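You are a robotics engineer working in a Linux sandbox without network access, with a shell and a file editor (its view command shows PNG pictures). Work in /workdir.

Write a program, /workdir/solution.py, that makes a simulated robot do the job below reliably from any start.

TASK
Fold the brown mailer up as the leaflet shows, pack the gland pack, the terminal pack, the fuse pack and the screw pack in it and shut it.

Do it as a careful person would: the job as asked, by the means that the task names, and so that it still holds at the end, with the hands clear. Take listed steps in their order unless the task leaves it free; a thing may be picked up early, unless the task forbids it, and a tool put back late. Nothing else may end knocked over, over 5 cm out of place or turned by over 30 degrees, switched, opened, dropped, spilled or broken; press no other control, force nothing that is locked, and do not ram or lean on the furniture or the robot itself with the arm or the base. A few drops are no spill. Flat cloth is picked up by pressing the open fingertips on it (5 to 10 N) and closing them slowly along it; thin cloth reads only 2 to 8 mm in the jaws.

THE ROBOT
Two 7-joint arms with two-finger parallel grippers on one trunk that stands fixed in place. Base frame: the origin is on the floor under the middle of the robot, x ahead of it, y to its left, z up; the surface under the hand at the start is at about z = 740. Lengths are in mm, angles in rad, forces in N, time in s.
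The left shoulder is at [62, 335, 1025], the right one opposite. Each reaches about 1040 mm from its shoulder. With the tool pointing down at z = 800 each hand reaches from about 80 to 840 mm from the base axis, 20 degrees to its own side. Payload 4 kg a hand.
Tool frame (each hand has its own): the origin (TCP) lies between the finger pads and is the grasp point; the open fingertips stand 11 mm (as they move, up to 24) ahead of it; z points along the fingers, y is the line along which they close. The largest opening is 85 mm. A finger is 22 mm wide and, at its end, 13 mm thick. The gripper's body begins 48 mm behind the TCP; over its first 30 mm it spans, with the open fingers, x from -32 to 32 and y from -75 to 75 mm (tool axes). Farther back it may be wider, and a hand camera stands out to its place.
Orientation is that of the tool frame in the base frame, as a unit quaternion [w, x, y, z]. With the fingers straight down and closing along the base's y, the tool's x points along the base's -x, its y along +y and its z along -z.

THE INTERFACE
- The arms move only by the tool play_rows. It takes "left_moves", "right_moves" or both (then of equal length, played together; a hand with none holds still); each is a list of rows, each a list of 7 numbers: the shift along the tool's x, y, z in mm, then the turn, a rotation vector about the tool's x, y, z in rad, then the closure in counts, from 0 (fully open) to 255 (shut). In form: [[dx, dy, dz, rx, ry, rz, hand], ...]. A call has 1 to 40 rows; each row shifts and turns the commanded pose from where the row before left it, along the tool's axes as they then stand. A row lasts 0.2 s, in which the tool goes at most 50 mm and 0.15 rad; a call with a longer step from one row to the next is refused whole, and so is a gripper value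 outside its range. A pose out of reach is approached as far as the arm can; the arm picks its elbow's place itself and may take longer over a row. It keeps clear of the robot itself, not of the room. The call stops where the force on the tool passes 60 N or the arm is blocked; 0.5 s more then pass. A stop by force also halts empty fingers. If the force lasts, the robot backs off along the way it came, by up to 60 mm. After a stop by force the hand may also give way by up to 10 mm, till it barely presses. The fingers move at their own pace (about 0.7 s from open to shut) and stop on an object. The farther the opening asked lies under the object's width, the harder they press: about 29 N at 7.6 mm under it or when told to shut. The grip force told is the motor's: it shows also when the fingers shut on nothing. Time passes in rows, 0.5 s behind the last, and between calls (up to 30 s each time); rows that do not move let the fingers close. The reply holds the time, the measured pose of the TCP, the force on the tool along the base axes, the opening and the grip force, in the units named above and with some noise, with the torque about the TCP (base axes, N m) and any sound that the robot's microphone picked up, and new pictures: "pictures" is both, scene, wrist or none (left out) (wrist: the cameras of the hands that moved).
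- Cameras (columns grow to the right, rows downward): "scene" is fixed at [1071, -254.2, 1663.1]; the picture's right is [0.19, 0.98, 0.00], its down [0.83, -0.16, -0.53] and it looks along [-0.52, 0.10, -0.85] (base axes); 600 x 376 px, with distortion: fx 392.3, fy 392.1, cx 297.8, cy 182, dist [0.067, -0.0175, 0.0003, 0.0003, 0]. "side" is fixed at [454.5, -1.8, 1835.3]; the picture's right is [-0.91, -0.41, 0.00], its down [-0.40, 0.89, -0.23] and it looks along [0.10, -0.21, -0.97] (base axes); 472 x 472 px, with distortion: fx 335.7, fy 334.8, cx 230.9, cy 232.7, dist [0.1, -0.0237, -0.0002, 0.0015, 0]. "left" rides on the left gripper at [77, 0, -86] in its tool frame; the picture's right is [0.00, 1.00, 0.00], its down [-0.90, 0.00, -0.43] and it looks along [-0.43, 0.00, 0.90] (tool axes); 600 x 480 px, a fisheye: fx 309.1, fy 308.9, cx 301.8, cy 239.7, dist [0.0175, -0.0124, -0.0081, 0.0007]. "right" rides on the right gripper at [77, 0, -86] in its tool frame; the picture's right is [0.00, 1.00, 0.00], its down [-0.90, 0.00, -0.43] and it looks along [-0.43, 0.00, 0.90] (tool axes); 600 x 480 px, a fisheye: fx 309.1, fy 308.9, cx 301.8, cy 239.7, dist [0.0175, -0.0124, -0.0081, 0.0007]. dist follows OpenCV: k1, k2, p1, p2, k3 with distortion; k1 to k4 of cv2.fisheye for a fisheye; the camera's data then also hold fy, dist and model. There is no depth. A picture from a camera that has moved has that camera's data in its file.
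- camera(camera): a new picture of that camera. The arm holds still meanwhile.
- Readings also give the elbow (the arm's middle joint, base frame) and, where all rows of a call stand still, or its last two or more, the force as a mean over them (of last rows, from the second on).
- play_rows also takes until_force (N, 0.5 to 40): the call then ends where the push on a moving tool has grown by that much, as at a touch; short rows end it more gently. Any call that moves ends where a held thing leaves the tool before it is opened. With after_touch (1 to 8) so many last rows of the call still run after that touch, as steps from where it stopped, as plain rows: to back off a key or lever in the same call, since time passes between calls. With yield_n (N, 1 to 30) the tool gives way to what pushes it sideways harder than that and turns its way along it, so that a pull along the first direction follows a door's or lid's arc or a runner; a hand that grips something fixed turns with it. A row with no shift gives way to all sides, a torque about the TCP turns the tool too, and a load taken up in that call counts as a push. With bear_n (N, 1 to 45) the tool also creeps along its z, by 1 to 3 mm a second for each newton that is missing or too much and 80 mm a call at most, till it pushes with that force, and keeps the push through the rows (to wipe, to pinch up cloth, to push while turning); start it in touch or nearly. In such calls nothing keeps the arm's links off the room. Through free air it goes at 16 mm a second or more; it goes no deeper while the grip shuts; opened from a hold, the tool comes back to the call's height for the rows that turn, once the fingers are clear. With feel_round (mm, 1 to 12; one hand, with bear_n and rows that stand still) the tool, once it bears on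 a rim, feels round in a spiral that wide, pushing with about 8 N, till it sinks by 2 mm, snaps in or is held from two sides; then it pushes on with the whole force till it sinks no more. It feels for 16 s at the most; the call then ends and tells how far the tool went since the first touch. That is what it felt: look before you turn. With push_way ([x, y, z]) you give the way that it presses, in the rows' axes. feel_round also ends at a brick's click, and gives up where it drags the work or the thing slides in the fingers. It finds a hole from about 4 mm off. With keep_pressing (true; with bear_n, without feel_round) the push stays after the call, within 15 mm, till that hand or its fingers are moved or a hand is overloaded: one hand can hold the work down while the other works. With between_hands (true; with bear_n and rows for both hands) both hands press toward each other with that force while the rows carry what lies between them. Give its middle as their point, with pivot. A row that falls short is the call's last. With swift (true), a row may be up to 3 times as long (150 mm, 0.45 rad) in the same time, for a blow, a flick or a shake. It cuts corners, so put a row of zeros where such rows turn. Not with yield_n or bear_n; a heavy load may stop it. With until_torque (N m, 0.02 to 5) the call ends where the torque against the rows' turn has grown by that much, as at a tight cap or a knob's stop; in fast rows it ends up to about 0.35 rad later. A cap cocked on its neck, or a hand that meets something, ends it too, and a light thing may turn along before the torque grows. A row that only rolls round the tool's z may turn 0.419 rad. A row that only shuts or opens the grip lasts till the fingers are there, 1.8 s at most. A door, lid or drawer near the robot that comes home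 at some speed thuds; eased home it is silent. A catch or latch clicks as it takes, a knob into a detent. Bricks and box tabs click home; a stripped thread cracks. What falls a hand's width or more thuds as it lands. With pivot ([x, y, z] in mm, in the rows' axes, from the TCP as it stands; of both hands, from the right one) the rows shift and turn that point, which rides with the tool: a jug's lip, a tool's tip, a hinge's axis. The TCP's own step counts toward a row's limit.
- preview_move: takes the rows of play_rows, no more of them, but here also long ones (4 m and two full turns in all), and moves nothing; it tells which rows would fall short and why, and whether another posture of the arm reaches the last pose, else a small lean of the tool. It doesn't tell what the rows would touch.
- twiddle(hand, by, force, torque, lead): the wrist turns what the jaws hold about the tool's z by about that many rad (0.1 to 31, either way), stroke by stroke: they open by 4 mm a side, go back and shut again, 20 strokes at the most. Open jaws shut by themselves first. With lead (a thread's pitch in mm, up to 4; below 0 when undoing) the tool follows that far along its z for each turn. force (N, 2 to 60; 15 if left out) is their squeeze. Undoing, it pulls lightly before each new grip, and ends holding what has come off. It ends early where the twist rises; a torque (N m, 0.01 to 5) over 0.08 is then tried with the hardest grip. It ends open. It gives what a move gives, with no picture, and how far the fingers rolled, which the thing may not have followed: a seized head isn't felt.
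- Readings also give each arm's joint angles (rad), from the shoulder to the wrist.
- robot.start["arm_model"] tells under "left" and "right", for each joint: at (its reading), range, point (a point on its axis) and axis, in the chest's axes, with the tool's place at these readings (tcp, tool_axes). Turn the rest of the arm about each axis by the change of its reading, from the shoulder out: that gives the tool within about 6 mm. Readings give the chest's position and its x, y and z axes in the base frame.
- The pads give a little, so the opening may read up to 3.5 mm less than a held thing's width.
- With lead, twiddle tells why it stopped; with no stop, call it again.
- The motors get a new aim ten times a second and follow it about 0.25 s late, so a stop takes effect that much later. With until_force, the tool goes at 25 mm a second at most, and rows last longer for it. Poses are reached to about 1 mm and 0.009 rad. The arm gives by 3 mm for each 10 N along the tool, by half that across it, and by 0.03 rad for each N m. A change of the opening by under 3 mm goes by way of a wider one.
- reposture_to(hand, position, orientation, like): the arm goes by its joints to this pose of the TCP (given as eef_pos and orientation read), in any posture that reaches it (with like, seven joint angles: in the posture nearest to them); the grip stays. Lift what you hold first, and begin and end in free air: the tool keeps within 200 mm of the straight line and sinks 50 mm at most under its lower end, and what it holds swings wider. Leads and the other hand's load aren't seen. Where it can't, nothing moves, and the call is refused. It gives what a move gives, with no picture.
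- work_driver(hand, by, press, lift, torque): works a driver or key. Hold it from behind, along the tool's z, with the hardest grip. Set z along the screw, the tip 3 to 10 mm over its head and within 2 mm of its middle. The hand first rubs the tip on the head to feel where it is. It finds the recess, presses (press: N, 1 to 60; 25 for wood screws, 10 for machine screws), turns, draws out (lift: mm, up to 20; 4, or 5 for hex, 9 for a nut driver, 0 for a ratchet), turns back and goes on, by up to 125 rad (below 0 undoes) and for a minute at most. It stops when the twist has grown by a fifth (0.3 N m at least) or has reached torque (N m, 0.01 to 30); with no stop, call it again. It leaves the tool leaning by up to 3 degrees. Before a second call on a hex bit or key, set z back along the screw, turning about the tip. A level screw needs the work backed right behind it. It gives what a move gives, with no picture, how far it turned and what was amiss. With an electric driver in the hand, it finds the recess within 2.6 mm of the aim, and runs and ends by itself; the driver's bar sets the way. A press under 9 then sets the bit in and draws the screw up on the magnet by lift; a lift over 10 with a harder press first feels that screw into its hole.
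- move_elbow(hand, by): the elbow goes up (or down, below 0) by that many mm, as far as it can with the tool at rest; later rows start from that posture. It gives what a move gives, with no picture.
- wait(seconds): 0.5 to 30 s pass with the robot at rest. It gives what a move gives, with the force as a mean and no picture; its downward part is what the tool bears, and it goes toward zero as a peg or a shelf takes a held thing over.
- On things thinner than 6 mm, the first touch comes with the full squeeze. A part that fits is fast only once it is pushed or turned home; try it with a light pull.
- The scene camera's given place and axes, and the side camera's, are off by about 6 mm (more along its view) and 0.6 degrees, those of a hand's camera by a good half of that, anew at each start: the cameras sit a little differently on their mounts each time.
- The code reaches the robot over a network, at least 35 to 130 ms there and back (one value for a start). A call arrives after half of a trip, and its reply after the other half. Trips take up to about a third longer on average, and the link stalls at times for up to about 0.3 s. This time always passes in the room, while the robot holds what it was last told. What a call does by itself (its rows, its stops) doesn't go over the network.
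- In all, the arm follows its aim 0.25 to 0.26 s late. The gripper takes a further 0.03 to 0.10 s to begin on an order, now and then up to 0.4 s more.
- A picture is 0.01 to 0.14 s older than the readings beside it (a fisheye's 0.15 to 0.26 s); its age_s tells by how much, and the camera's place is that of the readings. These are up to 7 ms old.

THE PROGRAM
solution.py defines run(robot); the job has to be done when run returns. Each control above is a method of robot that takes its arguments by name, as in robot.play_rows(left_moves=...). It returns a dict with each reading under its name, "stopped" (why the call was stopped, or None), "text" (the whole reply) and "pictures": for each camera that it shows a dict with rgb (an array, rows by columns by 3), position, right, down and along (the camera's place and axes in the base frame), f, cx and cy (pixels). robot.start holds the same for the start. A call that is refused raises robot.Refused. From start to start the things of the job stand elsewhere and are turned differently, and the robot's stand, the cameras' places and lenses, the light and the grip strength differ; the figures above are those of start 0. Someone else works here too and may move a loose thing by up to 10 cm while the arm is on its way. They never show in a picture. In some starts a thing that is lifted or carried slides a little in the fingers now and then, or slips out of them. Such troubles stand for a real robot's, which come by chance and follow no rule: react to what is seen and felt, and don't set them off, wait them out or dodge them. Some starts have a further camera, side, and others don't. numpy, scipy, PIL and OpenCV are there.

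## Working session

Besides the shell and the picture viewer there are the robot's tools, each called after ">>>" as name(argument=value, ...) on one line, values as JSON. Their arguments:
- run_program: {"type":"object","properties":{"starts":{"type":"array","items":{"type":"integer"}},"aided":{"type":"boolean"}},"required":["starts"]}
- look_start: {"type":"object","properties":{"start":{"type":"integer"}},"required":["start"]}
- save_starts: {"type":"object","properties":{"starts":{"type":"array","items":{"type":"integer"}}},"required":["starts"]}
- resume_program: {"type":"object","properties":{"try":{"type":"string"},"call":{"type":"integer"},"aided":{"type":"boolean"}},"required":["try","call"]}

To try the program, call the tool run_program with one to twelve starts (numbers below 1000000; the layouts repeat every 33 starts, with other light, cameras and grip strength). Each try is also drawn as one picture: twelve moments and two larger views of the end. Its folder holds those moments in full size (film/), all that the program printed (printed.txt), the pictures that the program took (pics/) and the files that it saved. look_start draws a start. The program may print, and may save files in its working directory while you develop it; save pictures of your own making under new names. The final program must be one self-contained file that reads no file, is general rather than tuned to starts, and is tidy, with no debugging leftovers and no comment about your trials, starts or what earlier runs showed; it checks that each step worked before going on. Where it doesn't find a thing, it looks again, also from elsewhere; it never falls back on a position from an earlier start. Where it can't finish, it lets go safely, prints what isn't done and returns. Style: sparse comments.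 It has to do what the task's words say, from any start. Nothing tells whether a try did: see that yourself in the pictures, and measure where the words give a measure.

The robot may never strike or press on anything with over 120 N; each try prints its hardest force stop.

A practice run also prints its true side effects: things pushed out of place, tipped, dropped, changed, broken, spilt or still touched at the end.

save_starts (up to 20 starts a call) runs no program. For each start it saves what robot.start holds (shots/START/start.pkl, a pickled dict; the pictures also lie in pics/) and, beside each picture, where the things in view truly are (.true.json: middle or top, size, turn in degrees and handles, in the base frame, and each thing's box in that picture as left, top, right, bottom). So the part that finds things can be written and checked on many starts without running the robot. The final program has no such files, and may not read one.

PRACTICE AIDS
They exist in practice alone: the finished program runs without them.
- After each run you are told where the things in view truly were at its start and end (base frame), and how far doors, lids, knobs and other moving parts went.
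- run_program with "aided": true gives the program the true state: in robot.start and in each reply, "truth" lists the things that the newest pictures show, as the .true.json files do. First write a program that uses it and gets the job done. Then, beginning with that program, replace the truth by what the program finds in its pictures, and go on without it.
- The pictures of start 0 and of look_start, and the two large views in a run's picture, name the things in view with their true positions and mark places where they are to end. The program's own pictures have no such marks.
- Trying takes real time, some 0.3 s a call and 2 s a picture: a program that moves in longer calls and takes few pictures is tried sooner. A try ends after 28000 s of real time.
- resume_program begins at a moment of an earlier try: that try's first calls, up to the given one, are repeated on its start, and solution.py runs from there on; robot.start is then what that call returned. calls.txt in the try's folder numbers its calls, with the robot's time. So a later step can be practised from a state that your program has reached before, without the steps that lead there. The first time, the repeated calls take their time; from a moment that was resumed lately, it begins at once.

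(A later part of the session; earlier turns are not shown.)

>>> run_program(starts=[4,7,10,12], aided=true)

```text
start 4: the program ran to its end; ended at 644 s after 365 calls; force stops 0; side effects: none; picture: runs/071_start4/film.png
truly, at the start (base frame, mm): brown mailer middle [447.0, -103.0, 741.0], turned -80.0 degrees; gland pack middle [641.0, 131.0, 751.0], turned -51.0 degrees; brown mailer inside top [451.0, -102.0, 743.0], turned -80.0 degrees; terminal pack middle [382.0, -388.0, 750.0], turned 152.0 degrees; fuse pack middle [430.0, 293.0, 749.0], turned -156.0 degrees; screw pack middle [456.0, -466.0, 749.0], turned 152.0 degrees; brown mailer left back ear middle [519.0, 40.0, 741.0], turned to 0.0 degrees (shut 90.0, open 0.0); brown mailer left lid wing middle [616.0, 43.0, 741.0], turned to 0.0 degrees (shut 90.0, open 0.0); brown mailer left wall top middle [419.0, 65.0, 741.0], turned to 0.0 degrees (shut 90.0, open 0.0); brown mailer left outer wall middle [425.0, 30.0, 741.0], turned to 0.0 degrees (shut 90.0, open 0.0); brown mailer left inner wall middle [413.0, 99.0, 741.0], turned to 0.0 degrees (shut 90.0, open 0.0); brown mailer back wall middle [541.0, -87.0, 741.0], turned to -0.0 degrees (shut 90.0, open 0.0); brown mailer lid middle [634.0, -71.0, 741.0], turned to -0.0 degrees (shut 90.0, open 0.0); brown mailer right inner wall middle [481.0, -304.0, 741.0], turned to 0.0 degrees (shut 90.0, open 0.0); brown mailer left front ear middle [333.0, 9.0, 741.0], turned to -0.0 degrees (shut 90.0, open 0.0); brown mailer right wall top middle [475.0, -270.0, 741.0], turned to 0.0 degrees (shut 90.0, open 0.0)
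truly, at the end (base frame, mm): brown mailer right wall top middle [469.0, 90.0, 804.0], turned to 91.8 degrees (shut 90.0, open 0.0); brown mailer left wall top middle [469.0, -111.0, 804.0], turned to 93.4 degrees (shut 90.0, open 0.0); brown mailer right lid wing middle [466.0, 82.0, 781.0], turned to 89.0 degrees (shut 90.0, open 0.0); brown mailer right outer wall middle [469.0, 93.0, 773.0], turned to 89.6 degrees (shut 90.0, open 0.0); brown mailer left lid wing middle [466.0, -103.0, 781.0], turned to 88.6 degrees (shut 90.0, open 0.0); brown mailer left outer wall middle [469.0, -114.0, 773.0], turned to 89.6 degrees (shut 90.0, open 0.0); brown mailer right inner wall middle [469.0, 86.0, 773.0], turned to 87.5 degrees (shut 90.0, open 0.0); brown mailer left inner wall middle [469.0, -107.0, 773.0], turned to 86.3 degrees (shut 90.0, open 0.0); brown mailer lid middle [465.0, -10.0, 804.0], turned to 92.7 degrees (shut 90.0, open 0.0); brown mailer tuck flap middle [528.0, -10.0, 776.0], turned to 86.8 degrees (shut 90.0, open 0.0); brown mailer front wall middle [532.0, -10.0, 773.0], turned to 91.2 degrees (shut 90.0, open 0.0); brown mailer back wall middle [404.0, -11.0, 773.0], turned to 87.4 degrees (shut 90.0, open 0.0); leaflet middle [918.0, -143.0, 873.0], turned -84.0 degrees
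truly, parts that move: brown mailer left back ear turns from 90 (shut) to 0 (open) degrees: 0 at the start, -37.4 to 155.6 on the way, 89.6 at the end; brown mailer left lid wing turns from 90 (shut) to 0 (open) degrees: 0 at the start, -0.2 to 95.2 on the way, 88.6 at the end; brown mailer left wall top turns from 90 (shut) to 0 (open) degrees: 0 at the start, -0.4 to 98.5 on the way, 93.4 at the end; brown mailer left outer wall turns from 90 (shut) to 0 (open) degrees: 0 at the start, -0.2 to 90.4 on the way, 89.6 at the end; brown mailer left inner wall turns from 90 (shut) to 0 (open) degrees: 0 at the start, 0 to 109.7 on the way, 86.3 at the end; brown mailer back wall turns from 90 (shut) to 0 (open) degrees: -0 at the start, -0 to 150.2 on the way, 87.4 at the end; brown mailer lid turns from 90 (shut) to 0 (open) degrees: -0 at the start, -0.1 to 92.7 on the way, 92.7 at the end; brown mailer right inner wall turns from 90 (shut) to 0 (open) degrees: 0 at the start, 0 to 108.7 on the way, 87.5 at the end
reached shut

start 7: the program ran to its end; ended at 702 s after 403 calls; force stops 0; side effects: none; picture: runs/071_start7/film.png
truly, at the start (base frame, mm): brown mailer middle [611.0, 54.0, 741.0], turned -167.0 degrees; gland pack middle [623.0, 310.0, 751.0], turned 133.0 degrees; brown mailer inside top [612.0, 50.0, 743.0], turned -167.0 degrees; terminal pack middle [722.0, -318.0, 750.0], turned -117.0 degrees; fuse pack middle [467.0, 366.0, 749.0], turned -96.0 degrees; screw pack middle [492.0, -277.0, 749.0], turned 134.0 degrees; brown mailer front wall middle [590.0, 147.0, 741.0], turned to 0.0 degrees (shut 90.0, open 0.0); brown mailer right lid wing middle [539.0, -157.0, 741.0], turned to 0.0 degrees (shut 90.0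, open 0.0); brown mailer right front ear middle [465.0, 118.0, 741.0], turned to -0.0 degrees (shut 90.0, open 0.0); brown mailer left front ear middle [716.0, 174.0, 741.0], turned to -0.0 degrees (shut 90.0, open 0.0); brown mailer right back ear middle [506.0, -66.0, 741.0], turned to 0.0 degrees (shut 90.0, open 0.0); brown mailer tuck flap middle [671.0, -219.0, 741.0], turned to -0.0 degrees (shut 90.0, open 0.0); brown mailer lid middle [652.0, -131.0, 741.0], turned to 0.0 degrees (shut 90.0, open 0.0); brown mailer right outer wall middle [479.0, 25.0, 741.0], turned to -0.0 degrees (shut 90.0, open 0.0); brown mailer right wall top middle [445.0, 17.0, 741.0], turned to 0.0 degrees (shut 90.0, open 0.0); brown mailer back wall middle [631.0, -39.0, 741.0], turned to -0.0 degrees (shut 90.0, open 0.0)
truly, at the end (base frame, mm): brown mailer left wall top middle [466.0, -100.0, 805.0], turned to 89.6 degrees (shut 90.0, open 0.0); brown mailer right wall top middle [470.0, 101.0, 804.0], turned to 93.0 degrees (shut 90.0, open 0.0); brown mailer left lid wing middle [463.0, -92.0, 781.0], turned to 87.9 degrees (shut 90.0, open 0.0); brown mailer right lid wing middle [467.0, 93.0, 781.0], turned to 88.9 degrees (shut 90.0, open 0.0); brown mailer left outer wall middle [466.0, -103.0, 773.0], turned to 89.6 degrees (shut 90.0, open 0.0); brown mailer right outer wall middle [470.0, 104.0, 773.0], turned to 89.6 degrees (shut 90.0, open 0.0); brown mailer left inner wall middle [466.0, -97.0, 774.0], turned to 90.8 degrees (shut 90.0, open 0.0); brown mailer right inner wall middle [470.0, 97.0, 773.0], turned to 86.3 degrees (shut 90.0, open 0.0); brown mailer lid middle [464.0, 0.0, 805.0], turned to 92.3 degrees (shut 90.0, open 0.0); brown mailer tuck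 flap middle [527.0, -1.0, 777.0], turned to 87.2 degrees (shut 90.0, open 0.0); brown mailer front wall middle [532.0, -1.0, 773.0], turned to 91.2 degrees (shut 90.0, open 0.0); brown mailer back wall middle [403.0, 2.0, 773.0], turned to 87.3 degrees (shut 90.0, open 0.0)
truly, parts that move: brown mailer front wall turns from 90 (shut) to 0 (open) degrees: 0 at the start, 0 to 147.7 on the way, 91.2 at the end; brown mailer right lid wing turns from 90 (shut) to 0 (open) degrees: 0 at the start, -0.1 to 94 on the way, 88.9 at the end; brown mailer right front ear turns from 90 (shut) to 0 (open) degrees: -0 at the start, -30.3 to 161.6 on the way, 89.6 at the end; brown mailer left front ear turns from 90 (shut) to 0 (open) degrees: -0 at the start, -30.3 to 161.3 on the way, 89.5 at the end; brown mailer right back ear turns from 90 (shut) to 0 (open) degrees: 0 at the start, -35.7 to 158.1 on the way, 89.5 at the end; brown mailer tuck flap turns from 90 (shut) to 0 (open) degrees: -0 at the start, -0 to 126.3 on the way, 87.2 at the end; brown mailer lid turns from 90 (shut) to 0 (open) degrees: 0 at the start, -0.7 to 92.3 on the way, 92.3 at the end; brown mailer right outer wall turns from 90 (shut) to 0 (open) degrees: -0 at the start, -0.1 to 90.5 on the way, 89.6 at the end
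AGAIN stopped in row 12 (left hand): the held thing left the tool; the commanded pose is now the measured one t78
reached shut

start 10: the program ran to its end; ended at 748 s after 467 calls; force stops 0; side effects: kit screws on the floor; kit box lid is still touched; kit box left dust is still touched; kit screws was dropped, not set down; picture: runs/071_start10/film.png
truly, at the start (base frame, mm): brown mailer middle [531.0, 24.0, 741.0], turned -125.0 degrees; gland pack middle [375.0, 332.0, 751.0], turned -137.0 degrees; brown mailer inside top [535.0, 21.0, 743.0], turned -125.0 degrees; terminal pack middle [415.0, -233.0, 750.0], turned 164.0 degrees; fuse pack middle [391.0, 203.0, 749.0], turned 92.0 degrees; screw pack middle [544.0, -428.0, 749.0], turned 12.0 degrees; brown mailer left front ear middle [527.0, 183.0, 741.0], turned to -0.0 degrees (shut 90.0, open 0.0); brown mailer left outer wall middle [608.0, 135.0, 741.0], turned to 0.0 degrees (shut 90.0, open 0.0); brown mailer front wall middle [453.0, 78.0, 741.0], turned to 0.0 degrees (shut 90.0, open 0.0); brown mailer left wall top middle [628.0, 164.0, 741.0], turned to 0.0 degrees (shut 90.0, open 0.0); brown mailer left inner wall middle [647.0, 192.0, 741.0], turned to 0.0 degrees (shut 90.0, open 0.0); brown mailer left back ear middle [682.0, 76.0, 741.0], turned to 0.0 degrees (shut 90.0, open 0.0); brown mailer back wall middle [610.0, -31.0, 741.0], turned to -0.0 degrees (shut 90.0, open 0.0); brown mailer right inner wall middle [416.0, -145.0, 741.0], turned to 0.0 degrees (shut 90.0, open 0.0); brown mailer right wall top middle [435.0, -116.0, 741.0], turned to 0.0 degrees (shut 90.0, open 0.0); brown mailer right front ear middle [381.0, -29.0, 741.0], turned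 to -0.0 degrees (shut 90.0, open 0.0)
truly, at the end (base frame, mm): brown mailer middle [281.0, 200.0, 812.0], turned 29.0 degrees; gland pack middle [246.0, 312.0, 755.0], turned -85.0 degrees; brown mailer inside top [281.0, 200.0, 808.0], turned 29.0 degrees; terminal pack middle [653.0, -460.0, 750.0], turned 180.0 degrees; fuse pack middle [501.0, 484.0, 749.0], turned -180.0 degrees; screw pack middle [244.0, 124.0, 17.0], turned 48.0 degrees; brown mailer right outer wall middle [357.0, 277.0, 809.0], turned to 89.6 degrees (shut 90.0, open 0.0); brown mailer right inner wall middle [351.0, 273.0, 809.0], turned to 86.8 degrees (shut 90.0, open 0.0); brown mailer left outer wall middle [175.0, 178.0, 808.0], turned to 89.6 degrees (shut 90.0, open 0.0); brown mailer left inner wall middle [182.0, 181.0, 808.0], turned to 86.7 degrees (shut 90.0, open 0.0); brown mailer front wall middle [262.0, 234.0, 873.0], turned to 87.2 degrees (shut 90.0, open 0.0); brown mailer right lid wing middle [326.0, 359.0, 743.0], turned to 0.4 degrees (shut 90.0, open 0.0); brown mailer left lid wing middle [123.0, 248.0, 742.0], turned to 0.8 degrees (shut 90.0, open 0.0); brown mailer lid middle [225.0, 303.0, 742.0], turned to 6.1 degrees (shut 90.0, open 0.0); brown mailer tuck flap middle [182.0, 382.0, 742.0], turned to 0.7 degrees (shut 90.0, open 0.0)
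truly, parts that move: brown mailer left front ear turns from 90 (shut) to 0 (open) degrees: -0 at the start, -35.6 to 162.2 on the way, 89.5 at the end; brown mailer left outer wall turns from 90 (shut) to 0 (open) degrees: 0 at the start, -0.1 to 90.5 on the way, 89.6 at the end; brown mailer front wall turns from 90 (shut) to 0 (open) degrees: 0 at the start, 0 to 148.9 on the way, 87.2 at the end; brown mailer left wall top turns from 90 (shut) to 0 (open) degrees: 0 at the start, -0.4 to 98.2 on the way, 92.8 at the end; brown mailer left inner wall turns from 90 (shut) to 0 (open) degrees: 0 at the start, 0 to 108.5 on the way, 86.7 at the end; brown mailer left back ear turns from 90 (shut) to 0 (open) degrees: 0 at the start, -40.9 to 159.3 on the way, 89.6 at the end; brown mailer back wall turns from 90 (shut) to 0 (open) degrees: -0 at the start, -0 to 151.1 on the way, 91 at the end; brown mailer right inner wall turns from 90 (shut) to 0 (open) degrees: 0 at the start, -0.1 to 105.7 on the way, 86.8 at the end
AGAIN stopped in row 16 (left hand): the held thing left the tool; the commanded pose is now the measured one t498
AGAIN stopped in row 3 (left hand): the force on the tool changed by as much as was asked; the commanded pose  t526
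AGAIN the gland pack isn't held as it should be t546
AGAIN the right hand fell short by 18 mm and 3 degrees t639
AGAIN the screw pack wasn't found t688
AGAIN the screw pack wasn't found t740
TROUBLE in fill the right hand fell short by 62 mm and 16 degrees

start 12: the program ran to its end; ended at 718 s after 401 calls; force stops 0; side effects: none; picture: runs/071_start12/film.png
truly, at the start (base frame, mm): brown mailer middle [388.0, 57.0, 741.0], turned -110.0 degrees; gland pack middle [621.0, 342.0, 751.0], turned -73.0 degrees; brown mailer inside top [392.0, 56.0, 743.0], turned -110.0 degrees; terminal pack middle [609.0, -407.0, 750.0], turned -72.0 degrees; fuse pack middle [446.0, 399.0, 749.0], turned 80.0 degrees; screw pack middle [591.0, -272.0, 749.0], turned 170.0 degrees; brown mailer right lid wing middle [527.0, -117.0, 741.0], turned to 0.0 degrees (shut 90.0, open 0.0); brown mailer left inner wall middle [459.0, 249.0, 741.0], turned to 0.0 degrees (shut 90.0, open 0.0); brown mailer left wall top middle [447.0, 216.0, 741.0], turned to 0.0 degrees (shut 90.0, open 0.0); brown mailer left outer wall middle [435.0, 184.0, 741.0], turned to 0.0 degrees (shut 90.0, open 0.0); brown mailer left back ear middle [521.0, 145.0, 741.0], turned to 0.0 degrees (shut 90.0, open 0.0); brown mailer right back ear middle [432.0, -96.0, 741.0], turned to 0.0 degrees (shut 90.0, open 0.0); brown mailer lid middle [566.0, -9.0, 741.0], turned to 0.0 degrees (shut 90.0, open 0.0); brown mailer left front ear middle [344.0, 210.0, 741.0], turned to -0.0 degrees (shut 90.0, open 0.0); brown mailer tuck flap middle [650.0, -40.0, 741.0], turned to -0.0 degrees (shut 90.0, open 0.0); brown mailer left lid wing middle [607.0, 99.0, 741.0], turned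 to 0.0 degrees (shut 90.0, open 0.0)
truly, at the end (base frame, mm): brown mailer left wall top middle [469.0, -105.0, 804.0], turned to 92.6 degrees (shut 90.0, open 0.0); brown mailer right wall top middle [465.0, 95.0, 804.0], turned to 91.2 degrees (shut 90.0, open 0.0); brown mailer left lid wing middle [466.0, -98.0, 781.0], turned to 88.6 degrees (shut 90.0, open 0.0); brown mailer left outer wall middle [469.0, -109.0, 773.0], turned to 89.6 degrees (shut 90.0, open 0.0); brown mailer right lid wing middle [462.0, 87.0, 781.0], turned to 89.0 degrees (shut 90.0, open 0.0); brown mailer right outer wall middle [465.0, 98.0, 773.0], turned to 89.6 degrees (shut 90.0, open 0.0); brown mailer left inner wall middle [469.0, -102.0, 773.0], turned to 87.1 degrees (shut 90.0, open 0.0); brown mailer lid middle [463.0, -5.0, 805.0], turned to 92.8 degrees (shut 90.0, open 0.0); brown mailer tuck flap middle [526.0, -4.0, 777.0], turned to 86.6 degrees (shut 90.0, open 0.0); brown mailer front wall middle [531.0, -4.0, 773.0], turned to 91.2 degrees (shut 90.0, open 0.0); brown mailer back wall middle [402.0, -6.0, 773.0], turned to 87.1 degrees (shut 90.0, open 0.0); leaflet middle [904.0, -54.0, 873.0], turned -91.0 degrees
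truly, parts that move: brown mailer right lid wing turns from 90 (shut) to 0 (open) degrees: 0 at the start, -0.4 to 94.2 on the way, 89 at the end; brown mailer left inner wall turns from 90 (shut) to 0 (open) degrees: 0 at the start, 0 to 109.6 on the way, 87.1 at the end; brown mailer left wall top turns from 90 (shut) to 0 (open) degrees: 0 at the start, -0.5 to 98.4 on the way, 92.6 at the end; brown mailer left outer wall turns from 90 (shut) to 0 (open) degrees: 0 at the start, -0.1 to 90.5 on the way, 89.6 at the end; brown mailer left back ear turns from 90 (shut) to 0 (open) degrees: 0 at the start, -38.4 to 153.4 on the way, 89.6 at the end; brown mailer right back ear turns from 90 (shut) to 0 (open) degrees: 0 at the start, -38.4 to 159.4 on the way, 89.5 at the end; brown mailer lid turns from 90 (shut) to 0 (open) degrees: 0 at the start, 0 to 92.8 on the way, 92.8 at the end; brown mailer left front ear turns from 90 (shut) to 0 (open) degrees: -0 at the start, -31.8 to 160.6 on the way, 89.5 at the end
AGAIN the screw pack isn't held as it should be t531
reached shut
```

```bash
cd /workdir; sed -n '/-- fill/,$p' runs/071_start10/log.txt | cut -c1-330 | sed 's/F=8. lFE.*| true/| true/; s/[lr][FB]E=[0-9]* //g; s/[lr][IO]W=[0-9]* //g; s/[lr]WT=[0-9]* //g'; grep -h "HOLDS" runs/071_start{4,7,12}/log.txt | cut -c1-120
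```

```text
-- fill
SPOT [ 650. -455.] [615. 445.] [505. 480.] [ 535. -485.]
PACK g t486 (608.2 449.6 0.0) err (-0.8 0.6 0.0) score 0.90 misfit 0.04
AGAIN stopped in row 16 (left hand): the held thing left the tool; the commanded pose is now the measured one t498 B=86 F=87 L=2 rLW=1 | 505,1,741 y90 t0 | (42.1 12.1 75.0) (-0.1 0.4 -0.2) | (339.6 55.5 196.1) (0.3 -0.2 -0.7)
SEE look t505 (504.0 2.1 90.6) err (-1.0 1.1 0.6) n1070 res0.27 u(0.3 0.2 0.1) | true rLW=1 rWT=89
HOLDS gland pack [np.float32(0.0), np.float32(0.0)]
PACK g t513 (100.0 -900.0 0.0) err (-424.0 -1067.0 87.0) score -0.00 misfit 0.00
SPOT [ 650. -455.] [525. 175.] [505. 480.] [ 535. -485.]
PACK g t522 (523.1 168.8 93.0) err (-0.9 1.8 0.0) score 0.59 misfit 0.11
AGAIN stopped in row 3 (left hand): the force on the tool changed by as much as was asked; the commanded pose now lies on the row's line, as far along as the tool got t526 B=86 F=87 L=2 rLW=1 | 505,1,741 y90 t0 | (166.6 -33.0 7.8) (0.0 0.4 1.8) | (330.5 27.4 294.9) (0.1 0.2 0.2)
SEE look t533 (503.9 1.5 90.4) err (-1.1 0.5 0.4) n1064 res0.28 u(0.3 0.2 0.1) | true rLW=1 rWT=89
HOLDS gland pack [np.float32(0.0), np.float32(0.0)]
PACK g t540 (523.5 170.3 94.6) err (-0.5 3.3 1.6) score 0.56 misfit 0.13
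AGAIN the gland pack isn't held as it should be t546 B=86 F=87 L=1 rLW=1 | 300,75,807 y10 t87 | (170.4 -39.2 21.5) (2.8 2.6 24.9) | (340.0 58.4 195.5) (-0.2 0.3 -0.1)
SEE look t553 (376.3 138.4 68.2) err (76.3 65.4 58.2) n57 res1.44 u(7.5 3.4 1.6) | true B=86 F=87 L=1 rLW=1 rWT=94
HOLDS gland pack [np.float32(0.0), np.float32(0.0)]
PACK g t560 (528.5 137.2 91.6) err (-0.5 0.2 -0.4) score 0.89 misfit 0.06
PACK g t562 (528.3 137.3 92.4) err (-0.7 0.3 0.4) score 0.93 misfit 0.04
set t573 F=87 lLW=1 | 242,65,806 y3 t87 | (41.0 14.2 8.5) (-0.1 0.3 1.1) | (418.2 -245.5 195.9) (-0.8 -0.4 -0.1)
SEE look t582 (269.1 145.9 68.6) err (28.1 81.9 65.6) n126 res1.23 u(1.3 1.1 0.8) | true B=86 F=87 rWT=93
HOLDS gland pack [np.float32(0.0), np.float32(0.0)]
PACK g t590 (362.6 186.4 68.0) err (-5.4 1.4 0.0) score 0.38 misfit 0.10
PACK g t593 (366.7 186.5 69.0) err (-1.3 1.5 1.0) score 0.84 misfit 0.07
set t604 B=86 F=87 lLW=1 | 242,63,805 y3 t86 | (40.1 14.0 9.2) (0.1 0.3 -1.3) | (384.7 -345.2 195.3) (-0.1 0.3 0.2)
SEE look t613 (292.2 164.8 68.1) err (35.2 102.8 62.1) n258 res1.39 u(1.1 0.8 0.5) | true B=86 F=87 rWT=93
HOLDS gland pack [np.float32(1.0641335), np.float32(0.0)]
PACK s t621 (534.5 -484.2 0.0) err (-0.5 1.8 -1.0) score 0.85 misfit 0.03
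set t636 B=91 F=87 L=17 lLW=9 | 283,183,816 y31 t104 | (221.5 -80.6 196.0) (-1.0 0.0 -0.5) | (45.4 -1.5 15.7) (12.4 -20.2 18.3)
AGAIN the right hand fell short by 18 mm and 3 degrees t639 B=91 F=87 L=11 | 292,191,818 y32 t102 | (221.6 -80.7 196.0) (0.0 -0.2 -0.2) | (44.7 -2.3 16.0) (0.3 -0.8 0.0) heard: thud
SEE look t646 (272.1 269.6 44.3) err (-7.9 69.6 15.3) n186 res2.02 u(1.2 1.3 1.0) | true B=91 F=87 L=6 rWT=93
HOLDS screw pack [np.float32(0.022996323), np.float32(0.0)]
PACK s t654 (119.5 -880.2 66.0) err (-124.5 -1004.2 18.0) score 0.00 misfit 1.15
SPOT [ 650. -455.] [505. 480.] [ 534.5 -484.2]
PACK s t663 (118.0 -882.0 66.0) err (-126.0 -1006.0 18.0) score 0.00 misfit 1.16
SPOT [ 650. -455.] [505. 480.] [ 534.5 -484.2]
PACK s t670 (119.5 -883.5 67.6) err (-124.5 -1007.5 19.6) score 0.00 misfit 1.16
SPOT [ 650. -455.] [505. 480.] [ 534.5 -484.2]
PACK s t678 (121.4 -879.0 66.0) err (-122.6 -1003.0 18.0) score 0.00 misfit 1.15
SPOT [ 650. -455.] [505. 480.] [ 534.5 -484.2]
PACK s t685 (119.8 -884.7 66.0) err (-124.2 -1008.7 18.0) score 0.00 misfit 1.16
SPOT [ 650. -455.] [505. 480.] [ 534.5 -484.2]
AGAIN the screw pack wasn't found t688 B=91 F=87 L=6 | 281,200,812 y29 t97 | (192.9 -103.9 296.1) (0.0 0.3 0.8) | (273.4 -575.4 297.3) (0.5 0.3 0.6)
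SEE look t698 (251.7 250.7 28.9) err (-29.3 50.7 -0.1) n288 res0.53 u(0.6 0.6 0.4) | true B=91 F=87 L=6 rOW=90
HOLDS screw pack [np.float32(0.0171875), np.float32(0.0)]
PACK s t706 (118.3 -885.0 66.0) err (-125.7 -1009.0 18.0) score 0.00 misfit 1.15
SPOT [ 660. -460.] [505. 480.] [ 534.5 -484.2]
PACK s t713 (119.5 -881.3 66.6) err (-124.5 -1005.3 18.6) score 0.00 misfit 1.15
SPOT [ 650. -455.] [505. 480.] [ 534.5 -484.2]
PACK s t720 (119.5 -882.0 66.0) err (-124.5 -1006.0 18.0) score 0.00 misfit 1.15
SPOT [ 650. -455.] [505. 480.] [ 534.5 -484.2]
PACK s t728 (119.4 -879.0 66.0) err (-124.6 -1003.0 18.0) score 0.00 misfit 1.14
SPOT [ 650. -455.] [505. 480.] [ 534.5 -484.2]
PACK s t736 (121.7 -879.8 66.0) err (-122.3 -1003.8 18.0) score 0.00 misfit 1.14
SPOT [ 650. -455.] [505. 480.] [ 534.5 -484.2]
AGAIN the screw pack wasn't found t740 B=91 F=87 L=6 | 281,199,812 y29 t97 | (239.0 -41.0 295.7) (-0.4 0.0 0.8) | (81.0 -619.5 297.4) (0.2 0.1 1.1)
TROUBLE in fill the right hand fell short by 62 mm and 16 degrees
at t748 F=87 L=6 | 281,200,812 y29 t97 | (216.2 -59.1 233.0) (-0.2 -0.4 0.1) | (201.0 -118.4 236.8) (0.4 0.3 -0.4)
[-0.059, 0.517, -0.01, 1.388, -0.134, 1.536, -0.403] [-0.506, -0.824, -1.237, 1.955, -0.791, 1.204, -2.911]
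HOLDS gland pack [np.float32(0.67322445), np.float32(1.1680803)]
HOLDS screw pack [np.float32(1.1067922), np.float32(0.78323525)]
HOLDS fuse pack [np.float32(0.7558981), np.float32(1.1672635)]
HOLDS terminal pack [np.float32(1.0738167), np.float32(0.58722425)]
HOLDS gland pack [np.float32(0.62905335), np.float32(1.1936637)]
HOLDS screw pack [np.float32(0.75476104), np.float32(0.41258273)]
HOLDS fuse pack [np.float32(0.78521824), np.float32(1.2689887)]
HOLDS terminal pack [np.float32(1.1049116), np.float32(0.5498162)]
HOLDS gland pack [np.float32(0.6221895), np.float32(1.2416853)]
HOLDS screw pack [np.float32(0.18670955), np.float32(0.13003676)]
HOLDS screw pack [np.float32(1.0524632), np.float32(0.8687776)]
HOLDS fuse pack [np.float32(0.6048177), np.float32(1.6184043)]
HOLDS terminal pack [np.float32(1.1432617), np.float32(0.6050724)]
```

View /workdir/runs/071_start10/film.png

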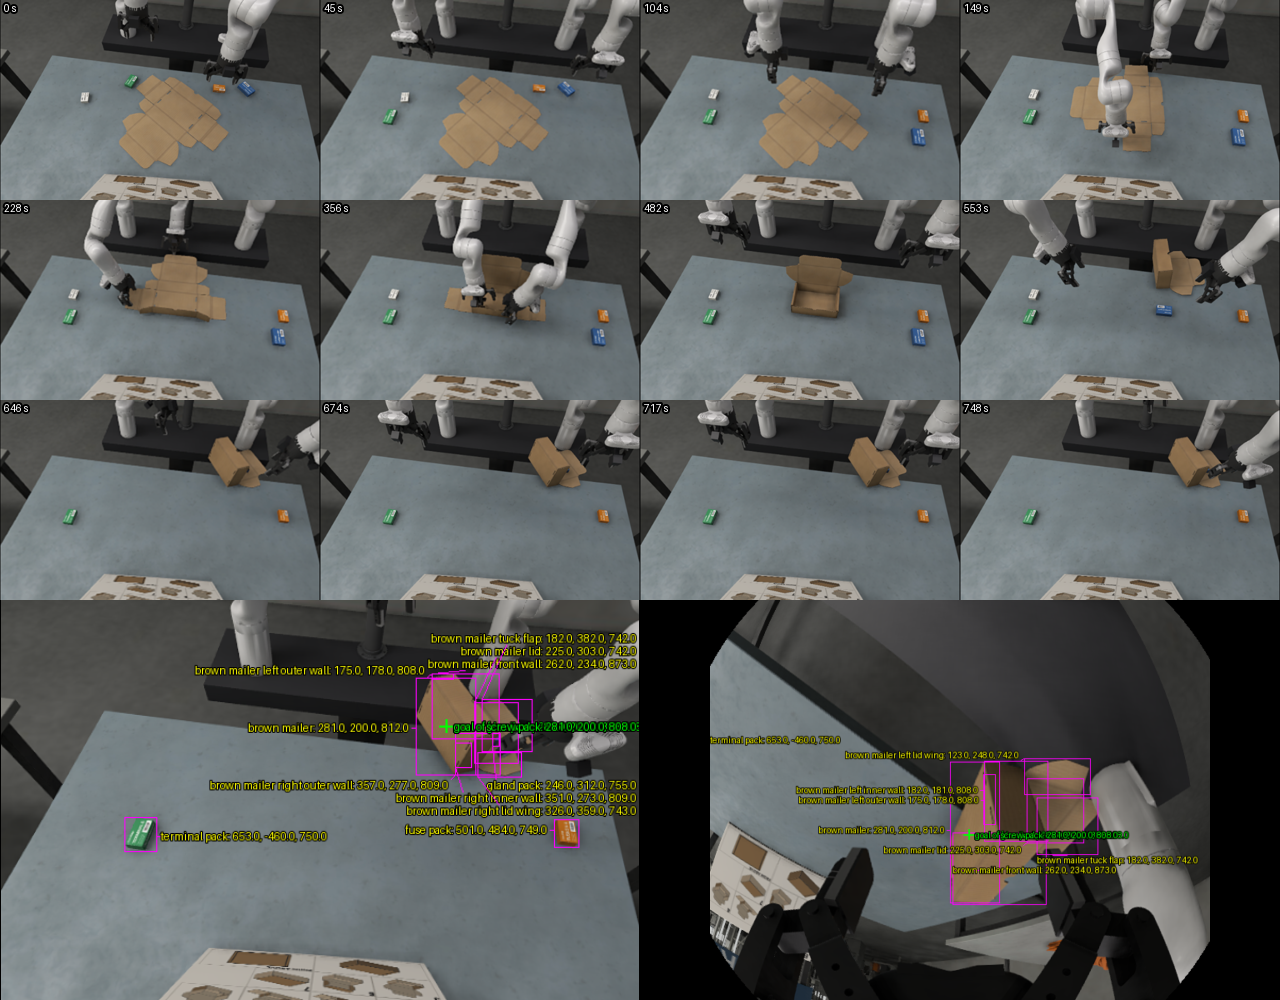

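```bash
cd /workdir && grep -h "^SEE" runs/071_start{4,7,12}/log.txt runs/070*/log.txt | grep -o "SEE [a-z]* \|n[0-9]* res[0-9.]*" | paste - - | sort -k2,2 -k3.2n | awk '{print $2,$3,$4}' | awk '{k=$1; n=substr($2,2)+0; r=substr($3,4)+0; if(!(k in mn)||n<mn[k])mn[k]=n; if(r>mr[k])mr[k]=r} END{for(k in mn)print k,mn[k],mr[k]}'; grep -h "^pinch\|^grip\|^shut " runs/071_start{4,7,12}/log.txt | cut -c1-16 | tr '\n' ';'; echo; for s in 4 7 10 12; do grep -h "^away\|^nudged\|^90 " runs/071_start$s/log.txt | grep -o "^[a-z0-9]* \| [BFL]=[0-9]*\|[lr]LW=[0-9]*" | tr -d '\n'; echo; done; sed -n '/-- wings/,$p' runs/071_start7/log.txt | cut -c1-330 | sed 's/[lr][FB]E=[0-9]* //g; s/[lr][IO]W=[0-9]* //g; s/[lr]WT=[0-9]* //g'
```

```text
survey 1135 0.24
glance 654 0.28
look 339 1.77
pinch 2.9 t238 B;pinch 3.4 t289 B;pinch 3.5 t339 B;shut 9.6 t368 F=;pinch 3.0 t394 B;shut 9.3 t423 F=;grip 2.9 2.8 t56;pinch 2.7 t289 B;pinch 2.7 t340 B;pinch 2.9 t390 B;shut 9.6 t419 F=;pinch 2.9 t446 B;shut 9.8 t474 F=;grip 2.8 2.7 t62;pinch 3.0 t277 B;pinch 3.2 t331 B;pinch 2.7 t379 B;shut 9.4 t408 F=;pinch 2.8 t435 B;shut 9.2 t464 F=;grip 3.3 2.5 t63;
away  F=85away  B=90 F=85nudged  B=88 F=87 L=490  F=87nudged  B=87 F=87 L=4rLW=190  F=87rLW=1
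away  F=86away  B=90 F=85nudged  B=88 F=87 L=390  F=87nudged  B=87 F=87 L=3rLW=190  F=87rLW=1
away  F=86away  B=91 F=86nudged  B=88 F=88 L=290  F=88nudged  B=86 F=88 L=3rLW=190  F=87rLW=1
away  F=86away  B=91 F=86 L=7nudged  B=87 F=87 L=690  F=87nudged  B=86 F=87 L=690  F=87
-- wings
grip 2.8 2.7 t623 L=3 | 508,0,741 y89 t0 | (135.5 65.3 142.8) (-0.5 0.1 0.4) | (134.4 65.1 141.9) (-0.1 0.7 0.3)
drawn t624 L=3 | 473,-1,742 y89 t0 | (134.7 65.7 142.8) (-3.8 -1.0 0.6) | (135.3 65.1 142.0) (-2.9 0.1 -0.2)
folded t627 L=3 lLW=95 rLW=94 | 473,-2,741 y88 t0 | (88.8 21.9 142.6) (-2.1 0.3 0.6) | (88.6 21.7 142.1) (-0.1 0.1 0.1)
swung t630 lLW=88 rLW=87 | 468,-1,741 y89 t0 | (93.9 -18.7 97.4) (-2.4 0.9 2.4) | (93.4 -19.1 95.3) (-0.2 -0.5 2.0)
let go t631 lLW=88 rLW=87 | 468,-1,741 y89 t0 | (95.0 -18.8 96.4) (-0.5 0.1 0.5) | (93.4 -19.0 95.3) (-0.6 -0.4 2.8)
aside t634 F=87 L=39 lLW=88 rLW=87 | 468,-1,741 y89 t0 | (189.8 -58.3 121.7) (-0.2 0.1 -0.6) | (93.4 -19.1 95.3) (-0.7 0.0 1.9)
on lid t637 L=39 lLW=88 rLW=87 | 468,-1,741 y89 t0 | (56.6 8.8 145.3) (0.9 2.0 2.7) | (93.5 -19.3 94.9) (-0.0 -1.6 1.3)
let go t639 L=39 lLW=87 rLW=87 | 469,-1,741 y89 t0 | (56.0 8.8 145.0) (0.3 0.6 1.8) | (93.5 -19.3 95.0) (-0.2 -0.6 -0.0)
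aside t642 L=39 lLW=87 rLW=87 | 469,-1,741 y89 t0 | (56.1 9.1 145.0) (-0.4 -0.0 0.2) | (194.2 -55.9 121.7) (0.4 -0.0 0.8)
held t648 L=38 lLW=87 rLW=87 | 471,-1,741 y88 t0 | (56.3 9.6 145.3) (-0.9 0.7 0.8) | (102.4 0.3 50.3) (-1.7 3.5 35.6)
down t650 L=86 lLW=89 rLW=89 | 471,-1,741 y88 t0 | (54.9 -27.8 71.8) (-0.3 -1.2 2.8) | (102.5 0.1 50.2) (-0.6 1.9 35.6)
up t653 B=91 F=87 L=62 lLW=88 rLW=88 | 471,-1,742 y88 t0 | (55.1 44.8 170.2) (-0.8 -0.3 -0.3) | (102.8 0.0 50.1) (-0.8 2.9 34.9)
SEE look t656 (470.7 -2.4 88.0) err (-0.3 -1.4 -0.0) n591 res0.24 u(0.4 0.4 0.2) F=89 B=91 L=62 lW=88 rW=88 | true B=91 F=87 L=62 lLW=88 rLW=88
-- shut
down t663 B=91 F=87 L=85 T=4 lLW=89 rLW=89 | 471,-1,741 y88 t0 | (-20.2 -114.8 75.1) (0.6 0.0 0.7) | (101.8 -1.3 49.9) (-0.5 1.7 34.9)
50 t665 B=91 F=90 L=86 T=51 lLW=89 rLW=89 | 471,-1,741 y88 t0 | (-20.0 -100.9 37.9) (-1.6 -3.0 5.5) | (101.9 -1.3 49.9) (-0.3 2.4 34.8)
edge t667 B=91 F=91 L=86 T=54 lLW=89 rLW=89 | 471,-1,742 y88 t0 | (-18.1 -106.1 11.5) (-0.3 -4.0 -0.1) | (102.0 -1.3 49.8) (-1.0 3.3 34.7)
up t670 B=85 F=91 L=65 T=78 lLW=88 rLW=88 | 471,-1,742 y88 t0 | (-18.8 -85.1 70.0) (0.7 -3.2 1.6) | (102.1 -1.3 49.7) (0.6 2.7 34.8)
over t672 B=85 F=91 L=53 T=126 lLW=88 rLW=88 | 470,-1,741 y88 t0 | (-20.8 -31.7 66.2) (0.2 -2.0 -0.4) | (102.2 -1.2 49.7) (-0.5 2.3 34.3)
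dwell t675 B=85 F=91 L=52 T=126 lLW=88 rLW=88 | 470,-1,741 y88 t0 | (-20.5 -31.8 66.4) (-0.0 -1.8 -0.0) | (102.2 -1.2 49.7) (-0.1 2.5 34.9)
free t678 B=85 F=91 L=52 T=71 lLW=88 rLW=88 | 470,-1,741 y88 t0 | (-20.8 -110.2 79.6) (0.1 -0.3 -0.3) | (102.2 -1.2 49.6) (-0.3 1.8 34.8)
near t684 B=85 F=91 L=53 T=77 lLW=88 rLW=88 | 470,-1,741 y88 t0 | (-19.8 -37.7 129.3) (-0.6 -1.0 0.5) | (102.4 -1.2 49.6) (0.5 3.0 36.1)
face t686 B=85 F=91 L=55 T=109 lLW=88 rLW=88 | 470,-1,741 y88 t0 | (-19.9 -18.4 109.4) (1.3 -2.5 1.5) | (102.4 -1.2 49.6) (-0.3 1.1 35.0)
in t688 B=85 F=91 L=72 T=106 lLW=88 rLW=88 | 470,-1,741 y88 t0 | (-19.9 -25.9 81.4) (-0.8 -2.9 3.5) | (102.4 -1.2 49.5) (0.7 2.9 35.1)
deep t690 B=85 F=91 L=84 T=93 lLW=89 rLW=89 | 468,0,741 y89 t0 | (-21.1 -28.5 72.3) (0.5 -2.0 2.9) | (101.6 -1.3 49.5) (2.7 2.4 36.4)
off t692 B=87 F=91 L=84 T=94 lLW=89 rLW=89 | 468,0,741 y89 t0 | (-20.3 -41.0 126.0) (-0.1 0.2 -0.3) | (101.5 -1.4 49.5) (1.4 2.7 36.9)
near t696 B=87 F=91 L=90 T=89 lLW=89 rLW=89 | 468,0,741 y89 t0 | (-9.5 -44.4 70.8) (1.7 0.3 2.0) | (101.5 -1.4 49.5) (1.8 3.3 36.8)
pressed t698 B=87 F=91 L=92 T=87 lLW=88 rLW=89 | 468,0,741 y89 t0 | (-9.4 -44.7 66.8) (-0.6 0.5 2.1) | (101.5 -1.5 49.5) (2.0 2.7 37.2)
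off t699 B=87 F=91 L=92 T=87 lLW=88 rLW=89 | 468,0,741 y89 t0 | (-9.2 -45.2 128.4) (-0.3 -0.9 0.3) | (101.5 -1.5 49.5) (2.0 3.8 36.8)
end t700 B=87 F=91 L=92 T=87 lLW=88 rLW=89 | 468,0,741 y89 t0 | (-9.5 -45.9 128.0) (-0.0 1.0 0.3) | (102.5 -3.0 91.8) (-0.3 -0.2 0.3)
SEE look t702 (467.5 -0.4 88.8) err (-0.5 -0.4 -0.2) n870 res0.24 u(0.2 0.3 0.1) F=92 B=88 L=90 lW=88 rW=88 T=88 | true B=87 F=91 L=92 T=87 lLW=88 rLW=89 rWT=93
```

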